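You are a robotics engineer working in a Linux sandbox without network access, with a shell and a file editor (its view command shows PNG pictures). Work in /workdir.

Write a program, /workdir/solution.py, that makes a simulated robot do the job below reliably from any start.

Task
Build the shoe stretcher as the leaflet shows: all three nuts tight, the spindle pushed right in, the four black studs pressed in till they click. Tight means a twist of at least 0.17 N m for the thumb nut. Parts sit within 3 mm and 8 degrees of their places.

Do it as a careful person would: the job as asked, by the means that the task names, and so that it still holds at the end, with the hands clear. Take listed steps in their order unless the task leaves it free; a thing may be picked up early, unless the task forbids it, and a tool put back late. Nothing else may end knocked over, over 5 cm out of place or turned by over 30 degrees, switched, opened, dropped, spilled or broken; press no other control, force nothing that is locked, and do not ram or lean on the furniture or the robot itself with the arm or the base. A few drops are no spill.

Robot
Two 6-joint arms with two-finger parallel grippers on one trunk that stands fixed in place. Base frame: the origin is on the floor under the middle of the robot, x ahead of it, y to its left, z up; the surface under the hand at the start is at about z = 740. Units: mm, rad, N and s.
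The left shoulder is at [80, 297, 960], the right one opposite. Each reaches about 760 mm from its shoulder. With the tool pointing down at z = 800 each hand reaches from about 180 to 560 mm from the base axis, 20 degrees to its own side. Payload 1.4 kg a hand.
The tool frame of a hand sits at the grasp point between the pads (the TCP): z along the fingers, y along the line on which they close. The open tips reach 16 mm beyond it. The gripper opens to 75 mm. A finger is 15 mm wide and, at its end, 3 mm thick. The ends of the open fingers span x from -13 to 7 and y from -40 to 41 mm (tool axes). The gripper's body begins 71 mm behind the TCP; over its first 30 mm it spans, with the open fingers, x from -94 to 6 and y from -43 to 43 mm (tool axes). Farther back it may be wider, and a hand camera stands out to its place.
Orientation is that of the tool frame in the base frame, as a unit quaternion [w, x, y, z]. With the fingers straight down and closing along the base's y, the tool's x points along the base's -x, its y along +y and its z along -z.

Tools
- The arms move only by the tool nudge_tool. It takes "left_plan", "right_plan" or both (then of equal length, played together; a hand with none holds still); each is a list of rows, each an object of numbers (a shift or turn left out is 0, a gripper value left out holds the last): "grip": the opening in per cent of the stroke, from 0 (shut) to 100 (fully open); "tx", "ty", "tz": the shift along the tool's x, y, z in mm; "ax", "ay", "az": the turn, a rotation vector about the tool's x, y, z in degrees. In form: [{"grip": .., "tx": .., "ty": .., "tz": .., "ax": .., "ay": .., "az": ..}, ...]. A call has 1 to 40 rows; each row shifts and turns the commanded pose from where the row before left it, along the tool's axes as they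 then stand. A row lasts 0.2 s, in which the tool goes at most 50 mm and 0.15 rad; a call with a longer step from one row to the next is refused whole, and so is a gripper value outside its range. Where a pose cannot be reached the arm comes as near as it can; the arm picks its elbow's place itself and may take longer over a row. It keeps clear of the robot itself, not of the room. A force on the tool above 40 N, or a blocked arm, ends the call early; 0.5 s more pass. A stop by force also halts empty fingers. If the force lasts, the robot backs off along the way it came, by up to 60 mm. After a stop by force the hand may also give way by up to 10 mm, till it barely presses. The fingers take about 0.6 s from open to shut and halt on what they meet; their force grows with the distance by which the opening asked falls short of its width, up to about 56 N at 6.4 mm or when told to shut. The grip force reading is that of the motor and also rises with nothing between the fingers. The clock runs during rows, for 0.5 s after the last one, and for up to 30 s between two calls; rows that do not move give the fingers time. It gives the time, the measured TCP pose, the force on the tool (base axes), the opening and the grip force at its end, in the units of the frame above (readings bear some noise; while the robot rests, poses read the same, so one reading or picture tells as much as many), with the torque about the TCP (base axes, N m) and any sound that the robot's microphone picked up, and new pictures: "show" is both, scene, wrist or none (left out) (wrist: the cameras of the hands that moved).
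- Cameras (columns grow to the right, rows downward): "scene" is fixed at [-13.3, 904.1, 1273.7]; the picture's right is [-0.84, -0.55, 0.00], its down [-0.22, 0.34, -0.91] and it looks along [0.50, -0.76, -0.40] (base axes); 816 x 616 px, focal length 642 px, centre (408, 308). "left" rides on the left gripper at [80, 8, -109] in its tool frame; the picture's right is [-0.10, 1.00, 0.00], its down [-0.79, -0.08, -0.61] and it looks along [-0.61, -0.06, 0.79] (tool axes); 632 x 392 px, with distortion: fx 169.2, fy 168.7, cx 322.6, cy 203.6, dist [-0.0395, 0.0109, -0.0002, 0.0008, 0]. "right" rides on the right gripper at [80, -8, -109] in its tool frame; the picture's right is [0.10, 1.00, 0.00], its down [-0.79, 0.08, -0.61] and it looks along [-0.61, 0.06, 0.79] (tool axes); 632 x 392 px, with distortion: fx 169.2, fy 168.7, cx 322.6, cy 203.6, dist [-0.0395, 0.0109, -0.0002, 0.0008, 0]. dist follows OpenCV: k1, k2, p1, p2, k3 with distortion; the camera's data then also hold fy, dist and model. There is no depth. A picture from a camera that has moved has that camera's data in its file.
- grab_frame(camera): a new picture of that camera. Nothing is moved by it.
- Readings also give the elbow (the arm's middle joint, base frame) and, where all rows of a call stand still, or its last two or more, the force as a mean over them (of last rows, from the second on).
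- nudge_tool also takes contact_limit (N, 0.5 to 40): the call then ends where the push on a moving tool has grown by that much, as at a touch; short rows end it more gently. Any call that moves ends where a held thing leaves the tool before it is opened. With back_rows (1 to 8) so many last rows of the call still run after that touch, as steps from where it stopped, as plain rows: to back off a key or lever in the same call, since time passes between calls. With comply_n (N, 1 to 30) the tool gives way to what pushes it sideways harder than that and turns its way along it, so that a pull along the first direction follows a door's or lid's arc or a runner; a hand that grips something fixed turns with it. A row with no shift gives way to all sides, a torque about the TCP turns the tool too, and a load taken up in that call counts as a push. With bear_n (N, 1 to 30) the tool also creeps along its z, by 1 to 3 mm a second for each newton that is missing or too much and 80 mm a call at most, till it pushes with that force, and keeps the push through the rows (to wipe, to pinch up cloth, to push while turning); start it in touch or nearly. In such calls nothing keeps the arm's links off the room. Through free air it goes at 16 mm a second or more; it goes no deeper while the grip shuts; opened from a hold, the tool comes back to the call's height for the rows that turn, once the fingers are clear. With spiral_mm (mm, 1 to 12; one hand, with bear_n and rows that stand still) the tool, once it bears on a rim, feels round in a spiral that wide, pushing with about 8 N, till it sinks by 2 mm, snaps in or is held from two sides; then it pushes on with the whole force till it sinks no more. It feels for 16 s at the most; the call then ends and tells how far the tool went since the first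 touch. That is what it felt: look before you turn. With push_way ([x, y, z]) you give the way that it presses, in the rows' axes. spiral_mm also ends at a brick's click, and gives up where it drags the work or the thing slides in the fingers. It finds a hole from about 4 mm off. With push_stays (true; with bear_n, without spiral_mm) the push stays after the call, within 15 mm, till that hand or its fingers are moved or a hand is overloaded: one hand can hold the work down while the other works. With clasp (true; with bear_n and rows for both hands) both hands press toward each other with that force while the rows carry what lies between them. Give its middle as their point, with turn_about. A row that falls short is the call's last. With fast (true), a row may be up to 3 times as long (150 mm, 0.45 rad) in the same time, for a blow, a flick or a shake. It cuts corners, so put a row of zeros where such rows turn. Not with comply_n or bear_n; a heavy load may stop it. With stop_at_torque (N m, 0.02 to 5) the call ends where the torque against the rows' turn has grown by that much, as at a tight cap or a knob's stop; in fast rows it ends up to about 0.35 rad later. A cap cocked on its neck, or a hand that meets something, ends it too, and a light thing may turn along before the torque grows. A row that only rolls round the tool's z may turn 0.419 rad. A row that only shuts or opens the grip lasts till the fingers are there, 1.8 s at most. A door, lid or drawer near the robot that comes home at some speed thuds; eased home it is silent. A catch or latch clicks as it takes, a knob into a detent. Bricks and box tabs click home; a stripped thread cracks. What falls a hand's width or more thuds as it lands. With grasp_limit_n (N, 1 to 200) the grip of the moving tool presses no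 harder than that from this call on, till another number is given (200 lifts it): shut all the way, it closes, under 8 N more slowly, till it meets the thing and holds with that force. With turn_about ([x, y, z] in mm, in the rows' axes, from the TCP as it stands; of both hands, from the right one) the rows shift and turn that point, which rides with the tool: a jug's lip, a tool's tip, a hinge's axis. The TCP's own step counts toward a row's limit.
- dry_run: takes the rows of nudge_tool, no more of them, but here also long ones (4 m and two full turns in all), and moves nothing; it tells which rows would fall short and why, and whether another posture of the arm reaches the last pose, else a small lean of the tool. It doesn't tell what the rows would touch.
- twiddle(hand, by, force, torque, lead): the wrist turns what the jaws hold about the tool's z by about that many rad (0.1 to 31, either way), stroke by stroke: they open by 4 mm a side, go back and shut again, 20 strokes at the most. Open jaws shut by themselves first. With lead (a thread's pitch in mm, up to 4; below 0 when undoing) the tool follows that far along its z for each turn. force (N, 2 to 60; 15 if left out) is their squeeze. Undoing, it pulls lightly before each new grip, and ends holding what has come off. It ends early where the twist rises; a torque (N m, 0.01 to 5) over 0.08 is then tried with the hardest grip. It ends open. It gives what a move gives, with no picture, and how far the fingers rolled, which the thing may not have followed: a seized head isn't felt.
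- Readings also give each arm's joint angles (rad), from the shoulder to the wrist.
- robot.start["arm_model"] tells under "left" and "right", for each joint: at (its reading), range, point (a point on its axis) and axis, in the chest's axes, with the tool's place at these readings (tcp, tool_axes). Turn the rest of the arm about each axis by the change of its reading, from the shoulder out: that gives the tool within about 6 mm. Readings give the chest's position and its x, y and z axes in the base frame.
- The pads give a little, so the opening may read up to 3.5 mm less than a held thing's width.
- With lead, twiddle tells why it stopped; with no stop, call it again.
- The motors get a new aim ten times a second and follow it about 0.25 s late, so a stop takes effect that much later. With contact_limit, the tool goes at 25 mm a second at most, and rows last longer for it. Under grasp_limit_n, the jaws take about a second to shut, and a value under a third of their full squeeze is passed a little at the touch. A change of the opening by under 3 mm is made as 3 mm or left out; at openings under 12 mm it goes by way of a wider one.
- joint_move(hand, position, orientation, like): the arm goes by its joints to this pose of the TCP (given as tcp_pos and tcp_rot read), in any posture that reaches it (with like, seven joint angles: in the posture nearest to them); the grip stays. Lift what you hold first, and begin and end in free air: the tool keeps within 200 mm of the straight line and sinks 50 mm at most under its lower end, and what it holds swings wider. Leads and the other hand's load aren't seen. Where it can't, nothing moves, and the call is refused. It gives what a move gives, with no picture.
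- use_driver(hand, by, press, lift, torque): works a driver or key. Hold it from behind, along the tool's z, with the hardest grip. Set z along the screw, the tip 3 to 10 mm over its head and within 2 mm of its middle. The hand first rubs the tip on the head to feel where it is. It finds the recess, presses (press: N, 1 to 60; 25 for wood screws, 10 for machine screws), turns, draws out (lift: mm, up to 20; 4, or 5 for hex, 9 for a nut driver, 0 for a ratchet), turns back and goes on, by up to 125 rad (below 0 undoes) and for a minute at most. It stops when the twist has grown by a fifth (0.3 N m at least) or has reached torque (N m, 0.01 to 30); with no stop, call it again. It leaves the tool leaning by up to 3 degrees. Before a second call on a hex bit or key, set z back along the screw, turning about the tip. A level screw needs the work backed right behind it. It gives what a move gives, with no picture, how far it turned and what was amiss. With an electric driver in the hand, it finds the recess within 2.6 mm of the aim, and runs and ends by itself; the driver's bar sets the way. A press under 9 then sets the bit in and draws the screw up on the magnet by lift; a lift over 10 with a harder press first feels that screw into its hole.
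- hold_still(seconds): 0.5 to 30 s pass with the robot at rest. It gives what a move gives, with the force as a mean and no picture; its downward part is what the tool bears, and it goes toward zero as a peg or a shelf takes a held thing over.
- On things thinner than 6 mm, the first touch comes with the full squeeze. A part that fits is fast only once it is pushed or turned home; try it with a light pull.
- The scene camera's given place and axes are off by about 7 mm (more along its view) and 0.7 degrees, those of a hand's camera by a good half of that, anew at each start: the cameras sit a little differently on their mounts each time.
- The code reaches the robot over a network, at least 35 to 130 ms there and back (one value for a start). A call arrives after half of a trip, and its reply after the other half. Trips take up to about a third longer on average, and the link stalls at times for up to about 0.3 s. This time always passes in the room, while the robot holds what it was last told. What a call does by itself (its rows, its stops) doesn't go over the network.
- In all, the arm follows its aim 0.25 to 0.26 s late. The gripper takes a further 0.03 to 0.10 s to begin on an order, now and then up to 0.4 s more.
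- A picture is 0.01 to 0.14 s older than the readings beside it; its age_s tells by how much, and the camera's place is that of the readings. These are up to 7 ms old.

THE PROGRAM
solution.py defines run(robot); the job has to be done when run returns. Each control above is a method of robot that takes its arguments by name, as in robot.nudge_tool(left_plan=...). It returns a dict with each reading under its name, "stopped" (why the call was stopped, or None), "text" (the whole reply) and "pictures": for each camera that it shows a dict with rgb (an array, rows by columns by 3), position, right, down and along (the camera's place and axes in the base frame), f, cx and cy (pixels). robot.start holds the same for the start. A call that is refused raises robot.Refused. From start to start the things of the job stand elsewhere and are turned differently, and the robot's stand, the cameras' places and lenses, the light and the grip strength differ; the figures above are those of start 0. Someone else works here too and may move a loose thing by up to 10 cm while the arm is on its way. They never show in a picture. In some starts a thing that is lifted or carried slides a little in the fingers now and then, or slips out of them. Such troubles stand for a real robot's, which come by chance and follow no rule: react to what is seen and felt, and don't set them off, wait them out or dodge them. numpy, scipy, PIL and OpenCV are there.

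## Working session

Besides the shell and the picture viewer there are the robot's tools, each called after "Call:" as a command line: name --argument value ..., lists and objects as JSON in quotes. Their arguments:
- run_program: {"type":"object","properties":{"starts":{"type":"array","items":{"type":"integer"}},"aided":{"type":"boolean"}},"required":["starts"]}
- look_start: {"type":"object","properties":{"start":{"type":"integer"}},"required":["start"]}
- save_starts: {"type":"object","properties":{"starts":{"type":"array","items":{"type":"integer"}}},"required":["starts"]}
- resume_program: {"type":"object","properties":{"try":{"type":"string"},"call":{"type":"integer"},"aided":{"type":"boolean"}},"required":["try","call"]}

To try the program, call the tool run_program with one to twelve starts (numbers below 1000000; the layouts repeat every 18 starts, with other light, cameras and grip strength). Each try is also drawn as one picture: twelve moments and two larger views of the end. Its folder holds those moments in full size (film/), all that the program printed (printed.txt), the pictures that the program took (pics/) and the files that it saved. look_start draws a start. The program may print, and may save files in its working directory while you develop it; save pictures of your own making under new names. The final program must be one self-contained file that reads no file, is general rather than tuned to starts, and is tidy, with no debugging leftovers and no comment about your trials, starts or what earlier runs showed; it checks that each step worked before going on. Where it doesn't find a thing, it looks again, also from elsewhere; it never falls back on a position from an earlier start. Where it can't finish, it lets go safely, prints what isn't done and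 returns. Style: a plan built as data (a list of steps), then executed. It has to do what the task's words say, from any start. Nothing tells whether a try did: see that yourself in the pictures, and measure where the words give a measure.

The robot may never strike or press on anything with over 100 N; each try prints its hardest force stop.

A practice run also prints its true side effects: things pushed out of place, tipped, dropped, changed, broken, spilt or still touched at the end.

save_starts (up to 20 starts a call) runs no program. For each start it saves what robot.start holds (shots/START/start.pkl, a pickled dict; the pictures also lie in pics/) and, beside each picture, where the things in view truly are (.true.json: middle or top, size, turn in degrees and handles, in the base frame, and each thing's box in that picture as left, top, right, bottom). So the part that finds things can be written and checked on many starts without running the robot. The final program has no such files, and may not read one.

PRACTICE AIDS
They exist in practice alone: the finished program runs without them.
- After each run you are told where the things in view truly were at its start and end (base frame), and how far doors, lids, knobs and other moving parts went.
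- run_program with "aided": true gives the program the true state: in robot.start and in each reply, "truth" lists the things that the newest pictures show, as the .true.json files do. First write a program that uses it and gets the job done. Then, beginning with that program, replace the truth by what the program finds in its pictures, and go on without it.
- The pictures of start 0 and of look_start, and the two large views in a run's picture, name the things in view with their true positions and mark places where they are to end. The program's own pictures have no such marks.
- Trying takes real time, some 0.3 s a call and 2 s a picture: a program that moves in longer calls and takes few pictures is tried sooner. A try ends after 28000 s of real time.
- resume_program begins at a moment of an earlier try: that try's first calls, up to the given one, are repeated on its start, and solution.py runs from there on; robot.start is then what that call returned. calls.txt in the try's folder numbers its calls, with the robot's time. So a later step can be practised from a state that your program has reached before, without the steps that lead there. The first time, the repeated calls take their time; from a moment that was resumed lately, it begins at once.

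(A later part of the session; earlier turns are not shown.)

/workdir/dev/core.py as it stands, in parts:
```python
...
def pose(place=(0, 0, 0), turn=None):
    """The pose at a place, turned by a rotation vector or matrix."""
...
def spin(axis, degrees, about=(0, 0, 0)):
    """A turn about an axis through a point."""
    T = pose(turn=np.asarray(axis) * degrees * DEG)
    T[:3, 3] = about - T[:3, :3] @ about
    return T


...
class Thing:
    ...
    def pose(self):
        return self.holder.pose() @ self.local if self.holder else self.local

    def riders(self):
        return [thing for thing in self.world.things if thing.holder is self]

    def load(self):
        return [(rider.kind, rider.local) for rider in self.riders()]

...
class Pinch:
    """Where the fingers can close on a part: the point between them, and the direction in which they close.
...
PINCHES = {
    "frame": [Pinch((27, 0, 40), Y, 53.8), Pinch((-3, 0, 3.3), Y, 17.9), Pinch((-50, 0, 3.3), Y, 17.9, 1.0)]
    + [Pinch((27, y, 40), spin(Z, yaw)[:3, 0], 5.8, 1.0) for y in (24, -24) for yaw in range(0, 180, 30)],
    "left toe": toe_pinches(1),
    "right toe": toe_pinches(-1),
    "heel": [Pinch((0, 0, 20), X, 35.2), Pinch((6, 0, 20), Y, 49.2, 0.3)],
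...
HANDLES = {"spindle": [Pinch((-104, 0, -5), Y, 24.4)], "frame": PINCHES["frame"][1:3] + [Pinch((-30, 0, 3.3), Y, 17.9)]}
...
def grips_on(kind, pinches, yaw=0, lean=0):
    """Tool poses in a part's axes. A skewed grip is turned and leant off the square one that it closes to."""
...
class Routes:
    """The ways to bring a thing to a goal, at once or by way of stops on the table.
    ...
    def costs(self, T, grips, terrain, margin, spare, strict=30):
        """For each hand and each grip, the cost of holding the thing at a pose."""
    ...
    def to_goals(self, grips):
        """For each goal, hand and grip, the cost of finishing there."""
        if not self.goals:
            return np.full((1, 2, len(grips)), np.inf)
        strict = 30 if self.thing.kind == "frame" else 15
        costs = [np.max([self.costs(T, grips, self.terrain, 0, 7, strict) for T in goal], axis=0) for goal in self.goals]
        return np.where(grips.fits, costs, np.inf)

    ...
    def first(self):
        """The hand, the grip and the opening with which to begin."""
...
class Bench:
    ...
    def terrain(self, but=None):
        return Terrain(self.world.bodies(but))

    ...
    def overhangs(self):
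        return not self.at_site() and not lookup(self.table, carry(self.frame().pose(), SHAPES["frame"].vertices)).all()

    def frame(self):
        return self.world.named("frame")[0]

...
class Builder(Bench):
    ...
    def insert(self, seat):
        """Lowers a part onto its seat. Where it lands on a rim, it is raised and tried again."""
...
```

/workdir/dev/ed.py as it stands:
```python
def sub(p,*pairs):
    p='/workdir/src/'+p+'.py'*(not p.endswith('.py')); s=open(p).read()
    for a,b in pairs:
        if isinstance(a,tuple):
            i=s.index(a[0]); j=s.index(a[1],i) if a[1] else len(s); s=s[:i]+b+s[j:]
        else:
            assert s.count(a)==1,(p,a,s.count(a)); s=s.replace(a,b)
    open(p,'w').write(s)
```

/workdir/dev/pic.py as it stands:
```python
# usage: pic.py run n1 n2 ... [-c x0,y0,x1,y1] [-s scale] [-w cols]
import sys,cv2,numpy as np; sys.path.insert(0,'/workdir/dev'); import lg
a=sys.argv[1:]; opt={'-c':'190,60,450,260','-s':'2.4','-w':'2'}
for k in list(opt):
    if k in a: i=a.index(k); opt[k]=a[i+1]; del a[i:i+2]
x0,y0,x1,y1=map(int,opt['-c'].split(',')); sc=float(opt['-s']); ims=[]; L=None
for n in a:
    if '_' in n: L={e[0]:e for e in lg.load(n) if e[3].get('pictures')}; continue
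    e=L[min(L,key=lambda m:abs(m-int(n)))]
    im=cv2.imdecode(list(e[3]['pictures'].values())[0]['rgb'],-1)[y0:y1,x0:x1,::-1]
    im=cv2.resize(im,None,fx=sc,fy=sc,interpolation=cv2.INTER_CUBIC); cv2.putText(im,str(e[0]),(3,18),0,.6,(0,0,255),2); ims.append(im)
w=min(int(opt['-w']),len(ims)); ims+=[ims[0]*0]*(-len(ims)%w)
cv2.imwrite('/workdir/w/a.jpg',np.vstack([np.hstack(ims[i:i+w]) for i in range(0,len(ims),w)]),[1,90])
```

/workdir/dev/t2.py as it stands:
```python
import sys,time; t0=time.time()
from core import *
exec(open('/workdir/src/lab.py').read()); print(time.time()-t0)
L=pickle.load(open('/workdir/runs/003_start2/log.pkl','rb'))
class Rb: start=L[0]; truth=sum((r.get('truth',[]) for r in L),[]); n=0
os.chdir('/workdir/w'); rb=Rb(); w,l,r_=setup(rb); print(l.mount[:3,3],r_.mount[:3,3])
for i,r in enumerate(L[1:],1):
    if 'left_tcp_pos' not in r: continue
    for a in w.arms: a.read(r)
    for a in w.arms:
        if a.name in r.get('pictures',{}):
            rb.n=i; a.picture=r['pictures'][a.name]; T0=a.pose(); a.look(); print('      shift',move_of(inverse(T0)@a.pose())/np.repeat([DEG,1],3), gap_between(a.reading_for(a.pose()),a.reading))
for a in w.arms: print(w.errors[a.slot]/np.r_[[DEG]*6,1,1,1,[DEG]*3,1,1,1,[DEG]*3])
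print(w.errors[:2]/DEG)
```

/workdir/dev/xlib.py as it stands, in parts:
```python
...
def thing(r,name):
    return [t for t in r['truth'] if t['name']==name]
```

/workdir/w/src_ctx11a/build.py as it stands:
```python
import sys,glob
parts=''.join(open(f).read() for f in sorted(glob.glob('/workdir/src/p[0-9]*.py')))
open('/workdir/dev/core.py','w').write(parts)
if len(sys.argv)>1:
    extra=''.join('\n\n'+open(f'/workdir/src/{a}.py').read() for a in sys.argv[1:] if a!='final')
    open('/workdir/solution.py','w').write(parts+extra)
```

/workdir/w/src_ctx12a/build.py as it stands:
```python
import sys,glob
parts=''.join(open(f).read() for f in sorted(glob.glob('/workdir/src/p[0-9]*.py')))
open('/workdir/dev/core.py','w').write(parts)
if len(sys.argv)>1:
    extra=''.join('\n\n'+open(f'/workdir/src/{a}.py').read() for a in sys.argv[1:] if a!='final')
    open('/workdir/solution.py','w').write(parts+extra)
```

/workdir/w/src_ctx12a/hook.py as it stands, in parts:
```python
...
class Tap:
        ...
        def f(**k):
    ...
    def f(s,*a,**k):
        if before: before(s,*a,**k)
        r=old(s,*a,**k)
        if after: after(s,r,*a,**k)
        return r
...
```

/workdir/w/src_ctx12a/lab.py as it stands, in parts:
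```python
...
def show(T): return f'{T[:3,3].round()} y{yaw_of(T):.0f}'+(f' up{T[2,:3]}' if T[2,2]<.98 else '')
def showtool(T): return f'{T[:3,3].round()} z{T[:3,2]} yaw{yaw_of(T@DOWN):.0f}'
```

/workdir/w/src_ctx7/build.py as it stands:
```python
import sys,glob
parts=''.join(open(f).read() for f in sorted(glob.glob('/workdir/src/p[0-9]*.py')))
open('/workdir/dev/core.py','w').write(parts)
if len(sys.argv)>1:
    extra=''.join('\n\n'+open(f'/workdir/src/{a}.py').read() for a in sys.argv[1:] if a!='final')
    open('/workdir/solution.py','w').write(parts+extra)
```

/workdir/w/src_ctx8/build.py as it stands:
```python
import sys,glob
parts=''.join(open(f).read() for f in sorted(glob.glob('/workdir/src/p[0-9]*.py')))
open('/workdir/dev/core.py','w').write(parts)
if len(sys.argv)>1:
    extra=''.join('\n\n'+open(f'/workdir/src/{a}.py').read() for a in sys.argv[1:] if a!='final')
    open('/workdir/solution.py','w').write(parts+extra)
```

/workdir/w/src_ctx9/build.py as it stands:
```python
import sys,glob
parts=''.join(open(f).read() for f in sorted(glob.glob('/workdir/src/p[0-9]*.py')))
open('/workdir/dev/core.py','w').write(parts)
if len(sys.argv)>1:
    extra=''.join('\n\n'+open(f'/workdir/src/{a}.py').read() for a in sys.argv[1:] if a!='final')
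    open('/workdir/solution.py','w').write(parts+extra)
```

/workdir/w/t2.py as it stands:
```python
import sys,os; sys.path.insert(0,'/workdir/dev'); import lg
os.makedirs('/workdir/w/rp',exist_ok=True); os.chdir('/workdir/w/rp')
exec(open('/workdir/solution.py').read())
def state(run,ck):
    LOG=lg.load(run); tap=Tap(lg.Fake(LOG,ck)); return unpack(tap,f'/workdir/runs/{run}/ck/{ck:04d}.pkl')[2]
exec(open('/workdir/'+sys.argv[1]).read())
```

```bash
cd /workdir; export OMP_NUM_THREADS=1 OPENBLAS_NUM_THREADS=1; cat > w/e1.py <<'E'
from ed import sub
sub('p6_plan',
("""HANDLES = {"spindle": [Pinch((-104, 0, -5), Y, 24.4)], "frame": PINCHES["frame"][1:3] + [Pinch((-30, 0, 3.3), Y, 17.9)]}
""","""HANDLES = {"spindle": [Pinch((-104, 0, -5), Y, 24.4)], "frame": PINCHES["frame"][1:3] + [Pinch((-30, 0, 3.3), Y, 17.9)],
           "heel": [Pinch((-92, 0, 22), X, 35.2, 1.0)]}
"""),
("""    A thing that is to be slid is taken by its handle and goes to its goal at once.
""","""    A thing that is to be slid is taken by a handle, its own or a rider's, and goes to its goal at once.
"""),
("""        self.grips = grips_on(thing.kind, (HANDLES if slid else PINCHES)[thing.kind])
""","""        handles = [pinch for part in (thing, *thing.riders()[:5]) for pinch in HANDLES.get(part.kind, ())]
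        self.grips = grips_on(thing.kind, handles if slid else PINCHES[thing.kind])
"""))
sub('p6_plan',("""        handles = [pinch for part in (thing, *thing.riders()[:5]) for pinch in HANDLES.get(part.kind, ())]
""","""        handles = HANDLES.get(thing.kind, []) + HEEL_HANDLES * any(rider.kind == "heel" for rider in thing.riders())
"""),
("""Pinch((-30, 0, 3.3), Y, 17.9)],
           "heel": [Pinch((-92, 0, 22), X, 35.2, 1.0)]}
""","""Pinch((-30, 0, 3.3), Y, 17.9)]}
HEEL_HANDLES = [Pinch((-92, 0, 22), X, 35.2, 1.0)]
"""),("by a handle, its own or a rider's, and","by a handle and"))
E
cd dev; PYTHONPATH=. python ../w/e1.py; cd ../src; python build.py lab hook; cd ..; cat > w/s3.py <<'E'
for run,ck in (('027_start43',363),('027_start43',446),('027_start19',586),('027_start21',486)):
    b=state(run,ck); print(b.overhangs(),show(b.frame().pose()),show(b.site))
    try:
        h,g,o=Routes(b,b.frame(),[[b.frame().pose(),b.site]],slid=True).first(); print(h.name,showtool(g.tool),o)
    except Trouble as e: print(e)
E
python w/t2.py w/s3.py
```

```text
True [333. -10. 740.] y-7 [380. -20. 740.] y-82
there is no way to bring the frame
True [329. -14. 740.] y-4 [380. -20. 740.] y-82
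there is no way to bring the frameTraceback (most recent call last):
  File "/workdir/w/t2.py", line 6, in <module>
    exec(open('/workdir/'+sys.argv[1]).read())
    ~~~~^^^^^^^^^^^^^^^^^^^^^^^^^^^^^^^^^^^^^^
  File "<string>", line 2, in <module>
  File "/workdir/w/t2.py", line 5, in state
    LOG=lg.load(run); tap=Tap(lg.Fake(LOG,ck)); return unpack(tap,f'/workdir/runs/{run}/ck/{ck:04d}.pkl')[2]
                                                       ~~~~~~^^^^^^^^^^^^^^^^^^^^^^^^^^^^^^^^^^^^^^^^^^^^
  File "<string>", line 2427, in unpack
FileNotFoundError: [Errno 2] No such file or directory: '/workdir/runs/027_start19/ck/0586.pkl'
```

```bash
cd /workdir; export OMP_NUM_THREADS=1 OPENBLAS_NUM_THREADS=1; ls runs/027_start19/ck runs/027_start21/ck | tr '\n' ' '; cat > w/s3.py <<'E'
def why(b):
    R=Routes(b,b.frame(),[[b.frame().pose(),b.site]],slid=True); T=b.frame().pose(); print([r.kind for r in b.frame().riders()])
    g=R.grips; c0=R.costs(T,g,b.terrain(),1,10); c1=R.to_goals(g)[0]; c2=R.costs(T,g,R.terrain,1,10)
    for k in range(len(g)):
        if np.isfinite(c1[:,k]).any() or np.isfinite(c0[:,k]).any(): print(showtool(g[k].tool),c0[:,k],c1[:,k],c2[:,k])
why(state('027_start43',363))
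E
python w/t2.py w/s3.py
```

```text
runs/027_start19/ck: 0000.pkl 0014.pkl 0031.pkl 0053.pkl 0075.pkl 0124.pkl 0160.pkl 0182.pkl 0195.pkl 0227.pkl 0373.pkl 0451.pkl 0574.pkl 0627.pkl 0647.pkl 0674.pkl 0693.pkl  runs/027_start21/ck: 0000.pkl 0014.pkl 0044.pkl 0068.pkl 0090.pkl 0124.pkl 0175.pkl 0215.pkl 0245.pkl 0323.pkl 0397.pkl 0475.pkl 0527.pkl 0547.pkl 0566.pkl 0585.pkl ['link', 'wedge', 'right toe', 'left toe', 'heel', 'bearing', 'nut']
[-8.  0. 16.] z[ 0.3  0.  -0.9] yaw-180 [inf inf] [inf 0.7] [inf 0.7]
[-5.  0. 17.] z[ 0.2  0.  -1. ] yaw0 [inf inf] [0.1 inf] [0.1 0.1]
[-3.  0. 17.] z[ 0.  0. -1.] yaw0 [inf inf] [ 0. inf] [0. 0.]
[-1.  0. 17.] z[-0.2  0.  -1. ] yaw0 [inf inf] [0.5 inf] [0.1 0.1]
[-48.   0.  17.] z[-0.2  0.  -1. ] yaw0 [inf inf] [0.1 inf] [0.1 0.1]
[-45.   0.  16.] z[-0.3  0.  -0.9] yaw0 [inf inf] [0.4 inf] [0.2 0.2]
[-32.   0.  17.] z[ 0.2  0.  -1. ] yaw-180 [inf inf] [inf 0.5] [inf 0.5]
[-30.   0.  17.] z[ 0.  0. -1.] yaw0 [inf inf] [ 0. inf] [0. 0.]
[-28.   0.  17.] z[-0.2  0.  -1. ] yaw0 [inf inf] [0.1 inf] [0.1 0.1]
```

```bash
cd /workdir; export OMP_NUM_THREADS=1 OPENBLAS_NUM_THREADS=1; cat > w/s3.py <<'E'
for run,ck in (('027_start19',574),('027_start21',475)):
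  b=state(run,ck); print(show(b.frame().pose()),show(b.site)); f=b.frame(); T0=f.pose()
  for yaw in (-75,-50,-25,-10,10,25,50,75):
    f.local=T0@spin(Z,yaw,(27,24,0))
    try:
        h,g,o=Routes(b,f,[[f.pose(),b.site]],slid=True).first(); print(yaw,b.overhangs(),h.name,showtool(g.tool),o)
    except Trouble as e: print(yaw,b.overhangs(),e)
E
python w/t2.py w/s3.py
```

```text
[292.  -2. 740.] y-80 [300.   0. 740.] y-90
-75 False right [-28.   0.  17.] z[-0.2  0.  -1. ] yaw-180 41.9
-50 False right [-28.   0.  17.] z[-0.2  0.  -1. ] yaw-180 41.9
-25 False right [-28.   0.  17.] z[-0.2  0.  -1. ] yaw-180 41.9
-10 False right [-28.   0.  17.] z[-0.2  0.  -1. ] yaw-180 41.9
10 False right [-28.   0.  17.] z[-0.2  0.  -1. ] yaw-180 41.9
25 True right [-1.  0. 17.] z[-0.2  0.  -1. ] yaw-180 41.9
50 True right [-1.  0. 17.] z[-0.2  0.  -1. ] yaw-180 41.9
75 True there is no way to bring the frame
[351. -50. 740.] y-81 [360. -40. 740.] y-90
-75 False right [-28.   0.  17.] z[-0.2  0.  -1. ] yaw-180 41.9
-50 False right [-28.   0.  17.] z[-0.2  0.  -1. ] yaw-180 41.9
-25 False right [-28.   0.  17.] z[-0.2  0.  -1. ] yaw-180 41.9
-10 False right [-28.   0.  17.] z[-0.2  0.  -1. ] yaw-180 41.9
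10 False right [-28.   0.  17.] z[-0.2  0.  -1. ] yaw-180 41.9
25 False right [-28.   0.  17.] z[-0.2  0.  -1. ] yaw-180 41.9
50 False right [-28.   0.  17.] z[-0.2  0.  -1. ] yaw-180 41.9
75 False left [-32.   0.  17.] z[ 0.2  0.  -1. ] yaw0 41.9
```

```bash
cd /workdir; export OMP_NUM_THREADS=1 OPENBLAS_NUM_THREADS=1; cat > w/e1.py <<'E'
from ed import sub
sub('p6_plan',
("""HEEL_HANDLES = [Pinch((-92, 0, 22), X, 35.2, 1.0)]
""",""),
("by a handle and","by its handle and"),
("""        handles = HANDLES.get(thing.kind, []) + HEEL_HANDLES * any(rider.kind == "heel" for rider in thing.riders())
        self.grips = grips_on(thing.kind, handles if slid else PINCHES[thing.kind])
""","""        self.grips = grips_on(thing.kind, (HANDLES if slid else PINCHES)[thing.kind])
"""))
E
cd dev; PYTHONPATH=. python ../w/e1.py; cd ../src; python build.py lab hook; cd ..; cat > dev/fin.py <<'E'
# final true state in frame axes: fin.py run-glob
import sys,glob,os; sys.path.insert(0,'/workdir/dev'); import lg, numpy as np
np.set_printoptions(precision=1,suppress=True,linewidth=200)
for d in sorted(glob.glob('/workdir/runs/'+sys.argv[1])):
    if not os.path.exists(d+'/log.pk'): continue
    L=lg.load(os.path.basename(d)); out=[]
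    for e in L[::-1]:
        tr=e[3].get('truth') or []; n={t['name']:t for t in tr}
        if 'stretcher frame' in n and 'spindle' in n and 'wedge' in n and 'heel block' in n:
            f=n['stretcher frame']; a=np.radians(f['yaw']); u=np.array([np.cos(a),np.sin(a)])
            x=lambda k:(np.array(n[k]['centre'][:2])-f['centre'][:2])@u
            out.append([x('spindle'),x('wedge'),x('heel block')])
            if len(out)>14: break
    if out: print(os.path.basename(d),np.mean(out,0),np.std(out,0)[0].round(1),len(out))
E
python dev/fin.py '02[2-7]_start*'; grep -n -A60 "=== .*push the spindle" runs/027_start18/trace.txt | cut -c1-170 | grep -v "look" | head -50
```

```text
022_start0 [-46.   72.7 -92. ] 0.0 15
022_start1009 [ -39.8   42.6 -123.7] 0.0 15
022_start1010 [-267.6 -137.8  -45.7] 0.0 15
022_start1014 [275.6 343.9 237. ] 0.0 15
022_start14 [-46.2  71.2 -91.4] 0.0 15
022_start17 [-196.9   71.   -92.2] 0.0 15
022_start3 [-46.5  72.  -92.1] 0.0 15
022_start4 [-45.3  72.8 -91.5] 0.0 15
022_start5 [-46.2  71.2 -91.5] 0.0 15
022_start9 [-297.2   71.   -92. ] 0.0 15
023_start22 [-185.9   72.1  -92. ] 46.4 15
023_start25 [-152.7   70.6   95.2] 0.0 15
023_start26 [-47.2  71.1 -92.3] 0.0 15
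023_start28 [-45.9  71.4 -91.8] 0.1 15
023_start29 [-46.   72.1 -92.1] 0.0 15
023_start30 [-266.4   27.6 -202.8] 0.0 15
023_start31 [-46.2  72.2 -92.3] 0.0 15
023_start33 [-204.    71.5  -91.4] 38.7 15
023_start34 [-46.  72. -92.] 0.0 15
023_start35 [-46.  71. -92.] 0.0 15
026_start2003 [261.1  96.8 -47.4] 0.0 15
026_start2005 [-100.3   48.8 -104.3] 0.0 15
026_start2006 [208.3 219.6 -27.1] 0.0 15
026_start2010 [223.9 144.3 313.9] 0.0 15
026_start2011 [-328.8 -178.6  -25.2] 0.0 15
026_start2016 [-265.5 -182.9 -262.2] 0.0 15
026_start2023 [-100.3   48.8 -104.3] 0.0 15
026_start2024 [208.3 219.6 -27.1] 0.0 15
026_start2028 [223.9 144.3 313.9] 0.0 15
026_start2034 [-265.5 -182.9 -262.4] 0.0 15
026_start2041 [-100.3   48.8 -104.3] 0.0 15
026_start2046 [223.9 144.3 313.9] 0.0 15
027_start18 [-49.  71. -93.] 0.0 15
027_start19 [-46.3  70.5 -92.5] 0.0 15
027_start20 [-161.6   71.6  -91.8] 0.0 15
027_start21 [-46.   72.1 -91. ] 0.0 15
027_start23 [-204.   72.  -92.] 0.0 15
027_start24 [-46.3  71.3 -92.5] 0.0 15
027_start27 [-45.7  72.  -91.7] 0.5 15
027_start32 [-276.3   70.6  164.5] 0.0 15
027_start43 [340.2  67.1 -86.1] 0.0 15
027_start44 [-244.1 -193.2  228.4] 0.0 15
027_start48 [-46.3  72.7 -91.7] 0.0 15
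027_start49 [-218.2   71.   -92. ] 70.8 15
290:=== #506 t966 cpu121 push the spindle in 0
291-#506 plan spindle [664. 359. 764.] y-93 left [659. 374. 775.] z[ 0.5 -0.  -0.9] yaw87 skew0 w8 o32
294-#513  grasped spindle F[-0. -0. -0.] Mz0.01 w6.8 lag[-0.9  0.7 -3.8] off [ 0.2 -1.4 -1.8]
295-#514     F[-6. -2. -0.] Mz-0.05 w6.8 lag[ 5.3  2.8 10.6] off [-186.9  293.8   12.9] yaw87
298-#521     F[-0. -1.  0.] Mz0.05 w6.8 lag[ 0.2 -0.2 -0.4] off [-195.3   -0.2    0.3] yaw89
300-#523     F[0. 4. 2.] Mz-0.14 w6.8 lag[-0.1 -8.7  1.4] off [-180.1   -0.1   -1.9] yaw89
302-#525     F[ 1.  2. -1.] Mz-0.01 w7.0 lag[-1.4 -8.3  1.4] off [-179.6    1.6   -1.7] yaw90
304-#527     F[1. 2. 0.] Mz-0.02 w7.0 lag[-1.3 -8.4  1.6] off [-179.7    3.9   -2. ] yaw90
306-#529     F[1. 3. 0.] Mz0.04 w7.0 lag[-1.4 -8.1  2.1] off [-179.4   -1.    -2.4] yaw90
308-#531     F[-1.  2. -0.] Mz-0.04 w7.0 lag[-1.9 -8.   2.9] off [-179.3    7.    -3.2] yaw90
310-#533     F[ 2.  2. -1.] Mz-0.01 w7.0 lag[-1.6 -7.7  2.5] off [-179.    -3.3   -2.9] yaw90
312-#535     F[-0.  2. -0.] Mz-0.03 w7.0 lag[-1.2 -7.2  3.1] off [-178.4    2.6   -3.4] yaw90
314-#537     F[ 1.  4. -0.] Mz-0.03 w7.0 lag[-1.9 -7.4  3.1] off [-178.7    0.9   -3.4] yaw90
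316-#539     F[-2. -2. -0.] Mz0.05 w7.0 lag[ 0.4 -1.6  2.8] off [-197.7   -1.6   -3. ] yaw90
318-#540 SETBACK the spindle did not go into the heel block
319:=== #540 t1024 cpu132 push the spindle in 1
320-#541     F[-2. -0. -1.] Mz0.00 w7.0 lag[ 1.6 -0.5  5.6] off [-196.7   -2.9   29. ] yaw90
322-#549     F[ 1.  1. -0.] Mz-0.01 w7.0 lag[ 0.3 -1.8 -0.2] off [-196.9   -0.2    0. ] yaw90
324-#551     F[ 2.  4. -1.] Mz-0.07 w7.0 lag[ 0.4 -8.4  1.5] off [-179.6   -0.3   -1.8] yaw90
326-#553     F[ 1.  1. -1.] Mz-0.03 w7.0 lag[ 1.4 -2.4  1. ] off [-173.5   -1.4   -1.2] yaw90
328-#555     F[ 0.  1. -2.] Mz-0.03 w7.0 lag[ 0.9 -1.3  0.7] off [-89.3  -0.9  -0.6] yaw90
330-#558 plan spindle [358. 265. 758.] y-90 left [359. 369. 773.] z[ 0.  0. -1.] yaw90 skew0 w24 o48
333-#567  grasped spindle F[-1.  0. -0.] Mz-0.01 w24.3 lag[-0.9 -0.2 -1. ] off [-0.  -0.   0.7]
336-#571     F[-0.  3.  1.] Mz-0.07 w24.3 lag[ 0.1 -7.2  0.3] off [-52.5   0.3  -2.5] yaw89
338-#573     F[-0.  2.  2.] Mz-0.11 w24.3 lag[-0.1 -4.8 -0.5] off [-50.    0.3  -0.9] yaw89
340-#575     F[-4.  4.  4.] Mz-0.14 w24.3 lag[-0.1 -5.8 -1.1] off [-9.1 -0.4 -0.7] yaw89
342-#577     F[0. 2. 3.] Mz-0.03 w24.3 lag[ 0.  -6.  -1.5] off [ 2.7 -0.5 -0.6] yaw89
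344-=== #580 t1086 cpu141 press the rear stud into the right toe block 0
345-#580 plan stud [338. -92. 748.] y89 left [338. -92. 773.] z[ 0. -0. -1.] yaw44 skew0 w16 o40
348-#588  grasped stud F[ 1. -0.  0.] Mz-0.02 w14.6 lag[-0.5 -0.6 -0.9] off [-0.9  0.2  0.6]
351-#594     F[ 0. -0. -0.] Mz0.05 w14.6 lag[ 0.4  1.4 -2.2] off [ 1.5 -0.2 14.2] yaw-75
353-#596     F[-1.  1.  3.] Mz0.02 w14.6 lag[ 0.5  0.9 -3.7] off [-0.4  0.   0.9] yaw-75
354-#597 nudge_tool heard: snap
355-#597     F[-1.  0. 19.] Mz-0.04 w14.6 lag[ -8.2   3.5 -35.8] off [ 0.9 -1.4 -1.7] yaw-75
356-#598     F[-1.  1.  2.] Mz-0.04 w14.6 lag[-0.6  1.1 -5.7] off [-0.1  0.   0.1] yaw-75
357-#600  left stud True [-0. -0. -0.] frame [358. 127. 740.] y-91
358-=== #600 t1119 cpu145 press the rear stud into the left toe block 0
359-#600 plan stud [ 338. -128.  748.] y90 right [ 338. -128.  773.] z[ 0.  0. -1.] yaw90 skew0 w16 o40
362-#608  grasped stud F[-0. -1.  1.] Mz-0.02 w14.3 lag[ 0.1 -0.  -1. ] off [0.  0.4 0.3]
365-#614     F[1. 0. 1.] Mz0.03 w14.3 lag[-1.3  0.4 -3.2] off [ 0.3  1.2 15.1] yaw-45
367-#616     F[3. 2. 2.] Mz0.03 w14.3 lag[-1.7  0.3 -4.4] off [-0.2  0.5  1.3] yaw-45
368-#617 nudge_tool heard: snap
369-#617     F[ 1.  1. 19.] Mz-0.02 w14.3 lag[-16.7 -31.3 -57.5] off [ 2.4  0.1 -2.9] yaw-45
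370-#618     F[-1. -2.  3.] Mz0.00 w14.3 lag[-2.2 -2.6 -8.9] off [ 0.3 -0.3 -0.5] yaw-45
371-#620  left stud True [-0.  0.  0.] frame [358. 127. 740.] y-90
372-=== #620 t1160 cpu152 press the front stud into the right toe block 0
373-#620 plan stud [ 337. -163.  748.] y90 right [ 337. -163.  773.] z[ 0.  0. -1.] yaw90 skew0 w16 o40
376-#627  grasped stud F[-0.  1.  1.] Mz-0.05 w14.3 lag[-0.2 -1.6 -0.9] off [-0.4 -0.2  0.7]
379-#633     F[-1. -0.  2.] Mz0.03 w14.3 lag[-1.4  0.2 -2.8] off [-0.1  1.4 14.8] yaw-45
```

```bash
cd /workdir; export OMP_NUM_THREADS=1 OPENBLAS_NUM_THREADS=1; cat > w/t3.py <<'E'
import sys; sys.path.insert(0,'/workdir/dev'); import lg, numpy as np
np.set_printoptions(precision=1,suppress=True,linewidth=200)
L=lg.load(sys.argv[1]); last=None
for e in L:
    if not int(sys.argv[2])<=e[0]<=int(sys.argv[3]): continue
    n={t['name']:t for t in e[3].get('truth') or []}
    s=''
    if e[1]=='grab_frame' and 'stretcher frame' in n and 'spindle' in n:
        f=n['stretcher frame']; a=np.radians(f['yaw']); u=np.array([np.cos(a),np.sin(a)])
        x=lambda k:(np.array(n[k]['centre'][:2])-f['centre'][:2])@u if k in n else np.nan
        print(e[0],f['centre'],f['yaw'],np.array([x('spindle'),x('wedge'),x('brass bearing'),x('heel block')]),n['spindle']['centre'],n['spindle']['tilt'])
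    elif e[1]!='grab_frame' and len(sys.argv)>4: h=sys.argv[4]; print('  ',e[0],e[1],e[3][h+'_tcp_pos'],e[3][h+'_force'],e[3][h+'_gripper_width'])
E
python w/t3.py 027_start18 566 600 left; python w/t3.py 027_start18 600 700 | awk 'NR%4==0'; for r in 19:617:627 21:517:527; do IFS=: read s a b <<< $r; python w/t3.py 027_start$s $a $b left; done
```

```text
   566 nudge_tool [355.5, 370.3, 768.2] [0.1, -1.0, -0.1] 48.9
   567 nudge_tool [355.4, 370.0, 767.5] [-1.1, 0.2, -0.3] 24.3
568 [353.0, 126.0, 766.0] -90.0 [-139.   70.   25.  -93.] [354.0, 265.0, 757.0] 27
   569 nudge_tool [355.2, 370.2, 767.6] [-0.8, -0.5, 0.0] 24.3
570 [353.0, 126.0, 766.0] -90.0 [-140.   70.   25.  -93.] [354.0, 266.0, 757.0] 27
   571 nudge_tool [356.1, 332.9, 770.5] [-0.4, 3.3, 1.3] 24.3
572 [353.0, 126.0, 766.0] -90.0 [-105.   70.   26.  -93.] [354.0, 231.0, 758.0] 27
   573 nudge_tool [356.6, 330.4, 771.5] [-0.2, 1.8, 1.6] 24.3
574 [353.0, 126.0, 766.0] -90.0 [-102.   70.   26.  -93.] [354.0, 228.0, 758.0] 27
   575 nudge_tool [356.3, 289.4, 771.9] [-3.5, 4.1, 3.9] 24.3
576 [353.0, 126.0, 766.0] -90.0 [-61.  70.  26. -93.] [353.0, 187.0, 759.0] 27
   577 nudge_tool [356.1, 277.6, 772.3] [0.1, 1.9, 2.7] 24.3
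   578 nudge_tool [355.4, 272.8, 770.2] [-0.8, -0.1, -0.8] 38.1
   579 nudge_tool [355.8, 272.6, 818.5] [0.6, 0.3, -2.1] 38.1
580 [353.0, 126.0, 766.0] -90.0 [-49.  71.  26. -93.] [353.0, 175.0, 758.0] 27
   581 nudge_tool [356.1, 272.6, 818.8] [0.1, -0.5, 0.1] 38.1
   582 joint_move [356.1, 272.6, 818.8] [-0.2, -0.2, -0.8] 38.1
   583 nudge_tool [334.8, -90.6, 822.6] [-1.4, 1.1, -0.3] 38.1
584 [353.0, 126.0, 766.0] -90.0 [-49.  71.  26. -93.] [353.0, 175.0, 758.0] 27
   585 nudge_tool [334.8, -91.6, 787.4] [-3.5, 4.3, 0.5] 38.1
586 [353.0, 126.0, 766.0] -90.0 [-49.  71.  26. -93.] [353.0, 175.0, 758.0] 27
   587 nudge_tool [335.2, -92.2, 776.4] [-1.1, 2.0, 1.0] 38.1
   588 nudge_tool [334.7, -91.4, 775.0] [0.9, -0.3, 0.1] 14.6
   589 nudge_tool [333.9, -90.0, 792.5] [-0.4, 0.7, -0.7] 14.6
590 [353.0, 126.0, 766.0] -90.0 [-49.  71.  26. -93.] [353.0, 175.0, 758.0] 27
   591 joint_move [333.9, -90.1, 792.5] [0.7, 0.0, -0.4] 14.6
   592 nudge_tool [326.0, 55.4, 818.6] [1.6, -1.4, -0.5] 14.6
593 [353.0, 126.0, 766.0] -90.0 [-49.  71.  26. -93.] [353.0, 175.0, 758.0] 27
   594 nudge_tool [326.9, 54.5, 812.9] [0.3, -0.5, -0.1] 14.6
595 [353.0, 126.0, 766.0] -90.0 [-49.  71.  26. -93.] [353.0, 175.0, 758.0] 27
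   596 nudge_tool [327.1, 56.2, 799.4] [-0.8, 0.7, 3.1] 14.6
   597 nudge_tool [325.9, 55.0, 796.9] [-0.9, 0.5, 18.9] 14.6
   598 nudge_tool [327.1, 55.9, 798.7] [-0.8, 1.1, 2.2] 14.6
   599 nudge_tool [325.9, 55.2, 798.2] [-2.2, 0.5, 0.6] 22.4
   600 nudge_tool [325.2, 57.3, 840.4] [-1.7, 1.9, -0.8] 22.4
613 [354.0, 127.0, 766.0] -90.0 [-48.  72.  27. -92.] [354.0, 175.0, 758.0] 27
629 [354.0, 126.0, 766.0] -90.0 [-49.  71.  26. -93.] [354.0, 175.0, 758.0] 27
644 [354.0, 126.0, 766.0] -90.0 [-49.  71.  26. -93.] [354.0, 175.0, 758.0] 27
617 [285.0, -3.0, 766.0] -84.0 [-138.8   70.5   26.2  -92.5] [270.0, 135.0, 757.0] 9
   618 nudge_tool [255.0, 242.6, 756.0] [-1.2, -1.5, 0.3] 24.5
619 [285.0, -3.0, 766.0] -84.0 [-138.8   70.5   26.2  -92.5] [270.0, 135.0, 757.0] 9
   620 nudge_tool [259.6, 199.4, 761.1] [0.1, 1.6, 0.1] 24.5
621 [285.0, -3.0, 766.0] -84.0 [-93.5  70.5  26.2 -92.5] [275.0, 90.0, 758.0] 8
   622 nudge_tool [264.8, 159.4, 762.1] [-0.6, 2.3, 2.1] 24.5
623 [285.0, -3.0, 766.0] -84.0 [-53.3  70.5  26.2 -92.5] [279.0, 50.0, 758.0] 8
   624 nudge_tool [265.0, 152.2, 762.6] [0.4, 2.7, 0.0] 24.5
   625 nudge_tool [266.7, 149.3, 762.1] [-0.9, 1.5, 0.3] 38.4
   626 nudge_tool [267.0, 146.8, 809.0] [0.6, 0.6, -1.6] 38.4
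627 [285.0, -3.0, 766.0] -84.0 [-46.3  70.5  26.2 -92.5] [280.0, 43.0, 758.0] 9
517 [360.0, -34.0, 766.0] -87.0 [-138.2   71.1   26.   -92.1] [353.0, 104.0, 757.0] 8
   518 nudge_tool [347.9, 201.6, 757.5] [-0.1, 0.0, 1.1] 24.5
519 [360.0, -34.0, 766.0] -87.0 [-138.2   71.1   26.   -92.1] [353.0, 104.0, 757.0] 8
   520 nudge_tool [347.3, 155.6, 763.9] [-1.5, 1.3, -0.4] 24.5
521 [360.0, -34.0, 766.0] -87.0 [-94.2  71.1  26.  -92.1] [354.0, 60.0, 758.0] 9
   522 nudge_tool [350.3, 112.5, 764.2] [-0.9, 1.4, -0.4] 24.5
523 [360.0, -34.0, 766.0] -87.0 [-52.1  71.1  26.  -92.1] [357.0, 18.0, 758.0] 8
   524 nudge_tool [350.0, 105.4, 764.1] [-1.0, 2.1, 0.2] 24.5
   525 nudge_tool [350.4, 100.2, 763.8] [-0.7, 0.8, 0.5] 38.5
   526 nudge_tool [350.2, 102.1, 810.0] [-0.1, -0.2, -1.9] 38.5
527 [360.0, -34.0, 766.0] -87.0 [-46.   71.1  26.  -92.1] [358.0, 12.0, 758.0] 9
```

```bash
cd /workdir; export OMP_NUM_THREADS=1 OPENBLAS_NUM_THREADS=1; python dev/pic.py 027_start18 580 027_start21 527 027_start19 627 -c 200,40,460,300 -s 2.6 -w 3
```

```text
27:## ctx7: tap (closed fingertips) for wedge/bearing/link/stud; watcher hand for spindle; starts 1000-1999 in the dev hook = drop tests; dev/plan2.py = planner test for fallen parts
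```

View /workdir/w/a.jpg

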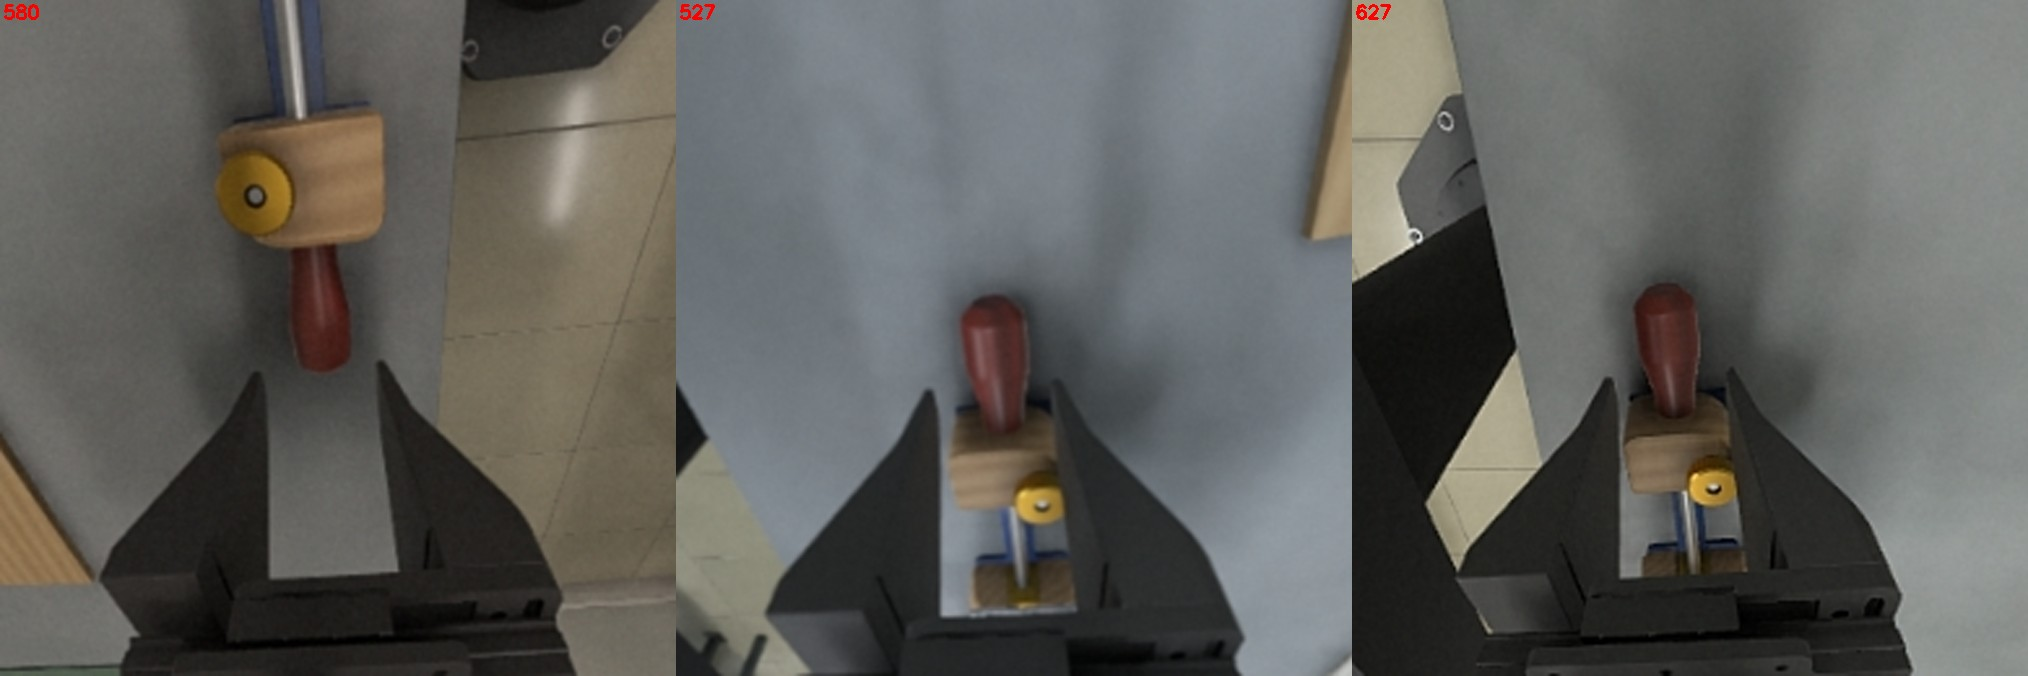

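```bash
cd /workdir; ls shots/0 shots/0/pics start0 start0/pics runs/027_start21 | head -60; python - <<'E'
import json,glob
f=glob.glob('/workdir/shots/0/pics/*scene*.true.json')[0]; d=json.load(open(f))
print(type(d), d.keys() if isinstance(d,dict) else '')
L=d if isinstance(d,list) else d.get('things') or list(d.values())[0]
for t in L:
    if t['name'] in('spindle','wedge','stretcher frame'): print(t)
print([t['name'] for t in L])
E
```

```text
runs/027_start21:
calls.txt
ck
film
film.png
log.pk
pics
printed.txt
solution.py
trace.txt
v

shots/0:
pics
start.pkl

shots/0/pics:
000_left.json
000_left.png
000_left.true.json
000_right.json
000_right.png
000_right.true.json
000_scene.json
000_scene.png
000_scene.true.json

start0:
pics

start0/pics:
000_left.json
000_left.png
000_right.json
000_right.png
000_scene.json
000_scene.png
<class 'dict'> dict_keys(['time_s', 'things'])
{'name': 'stretcher frame', 'centre': [473.0, 122.0, 766.0], 'size': [216.0, 61.0, 51.0], 'yaw': -100.0, 'tilt': 0, 'foot_top_z': [740.0, 791.0], 'box': [363, 343, 474, 414]}
{'name': 'wedge', 'centre': [409.0, 319.0, 760.0], 'size': [27.0, 24.0, 40.0], 'yaw': 163.0, 'tilt': 0, 'foot_top_z': [740.0, 780.0], 'box': [370, 426, 393, 464]}
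{'name': 'spindle', 'centre': [658.0, 359.0, 764.0], 'size': [240.0, 26.0, 26.0], 'yaw': -93.0, 'tilt': 9, 'foot_top_z': [749.0, 779.0], 'box': [155, 367, 291, 444]}
['stretcher frame', 'left toe block', 'right toe block', 'brass bearing', 'wedge', 'heel block', 'link plate', 'spindle', 'pressure stud', 'pressure stud', 'pressure stud', 'pressure stud', 'thumb nut', 'thumb nut', 'thumb nut', 'black plug']
```

View /workdir/runs/027_start21/film.png

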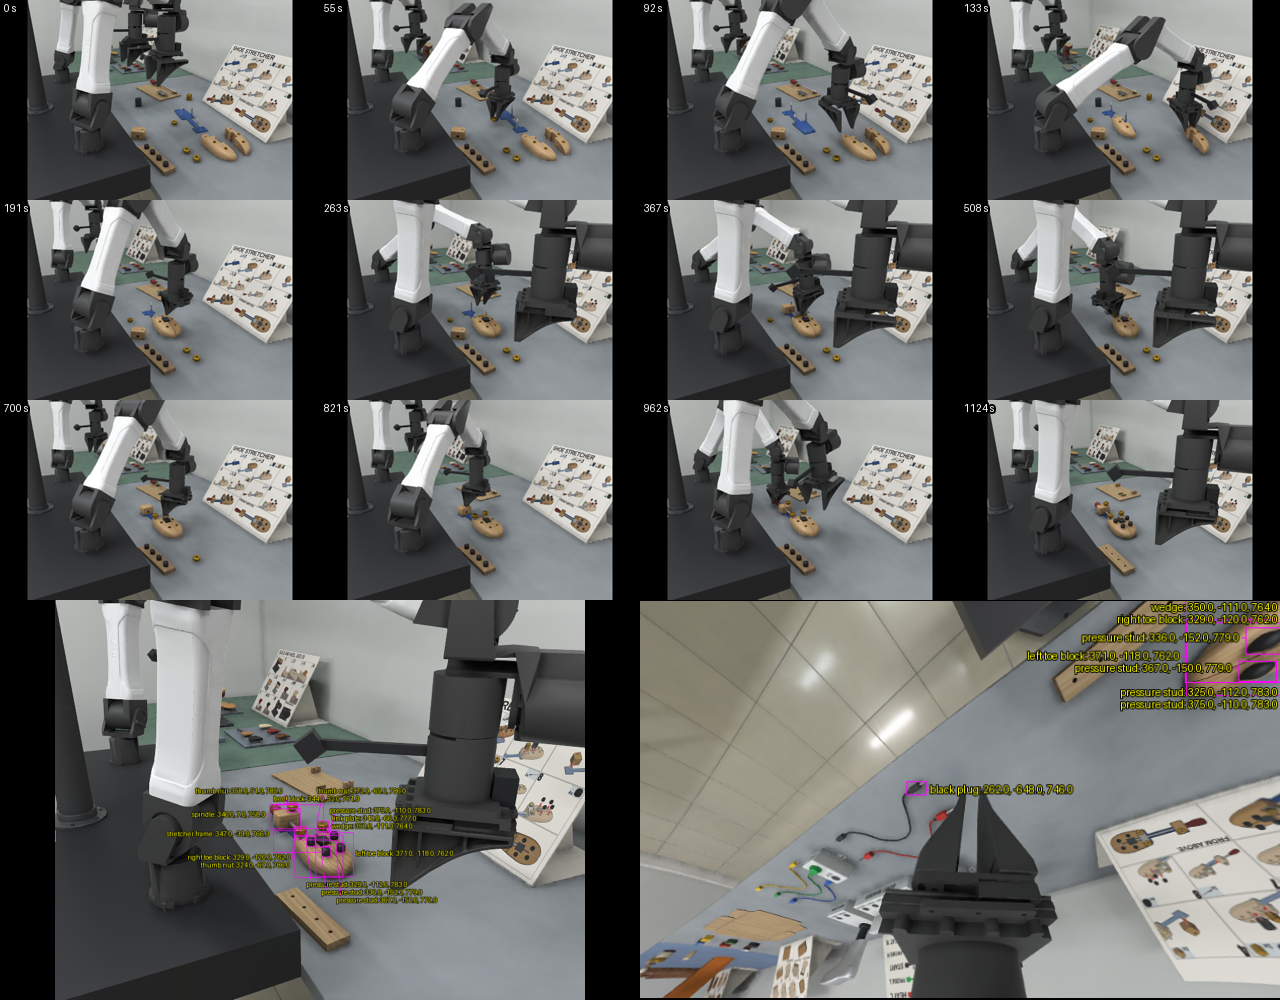

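```bash
cd /workdir; ls runs/004_start2 runs/004_start2/pics | head -40; ls w/*.png w/*.jpg 2>/dev/null | grep -i leaf
```

```text
runs/004_start2:
calls.txt
film
film.png
log.pkl
pics
printed.txt
solution.py

runs/004_start2/pics:
000_left.json
000_left.png
000_right.json
000_right.png
000_scene.json
000_scene.png
003_left.json
003_left.png
005_left.json
005_left.png
006_left.json
006_left.png
007_left.json
007_left.png
008_left.json
008_left.png
009_left.json
009_left.png
011_left.json
011_left.png
012_left.json
012_left.png
016_left.json
016_left.png
018_left.json
018_left.png
022_left.json
022_left.png
025_scene.json
025_scene.png
w/leaf.png
```

View /workdir/w/leaf.png

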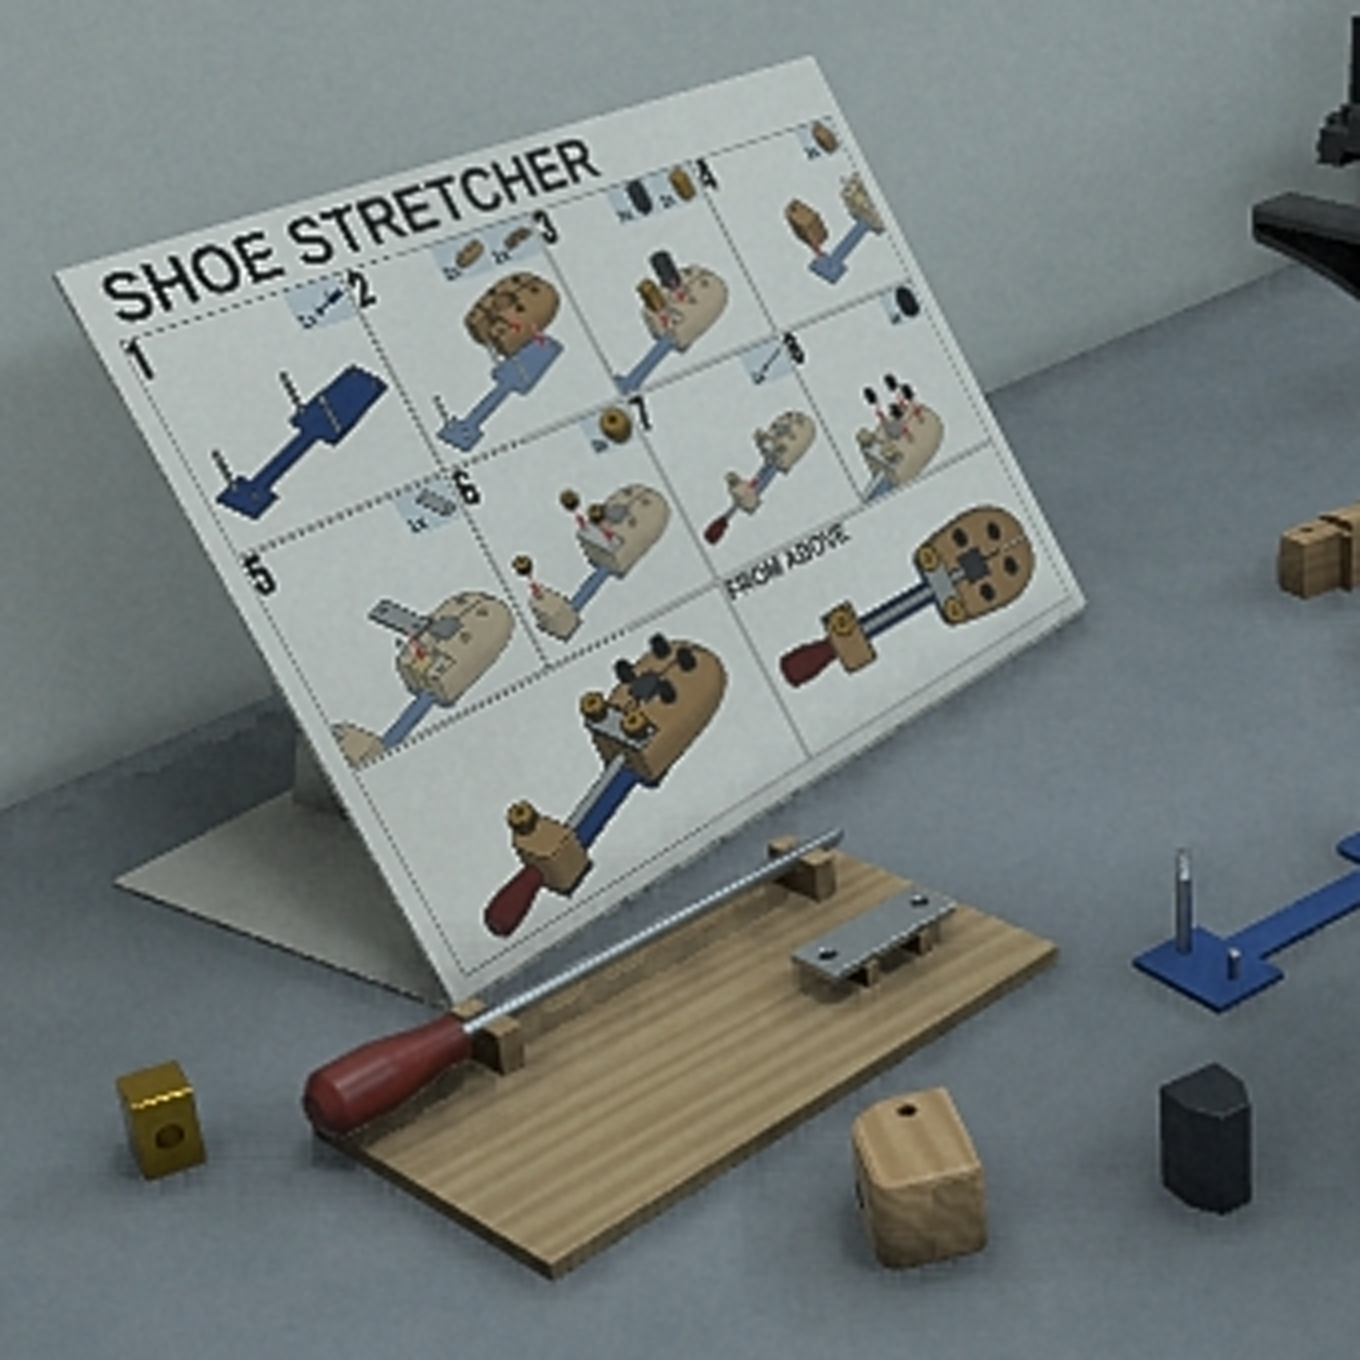

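```bash
cd /workdir; python - <<'E'
import cv2,numpy as np
ims=[cv2.resize(cv2.imread(f'runs/004_start2/pics/{n:03d}_left.png'),None,fx=.6,fy=.6) for n in (3,5,6,7,8,9,11,12)]
cv2.imwrite('w/a.jpg',np.vstack([np.hstack(ims[:4]),np.hstack(ims[4:])]))
E
```

```text
(no output)
```

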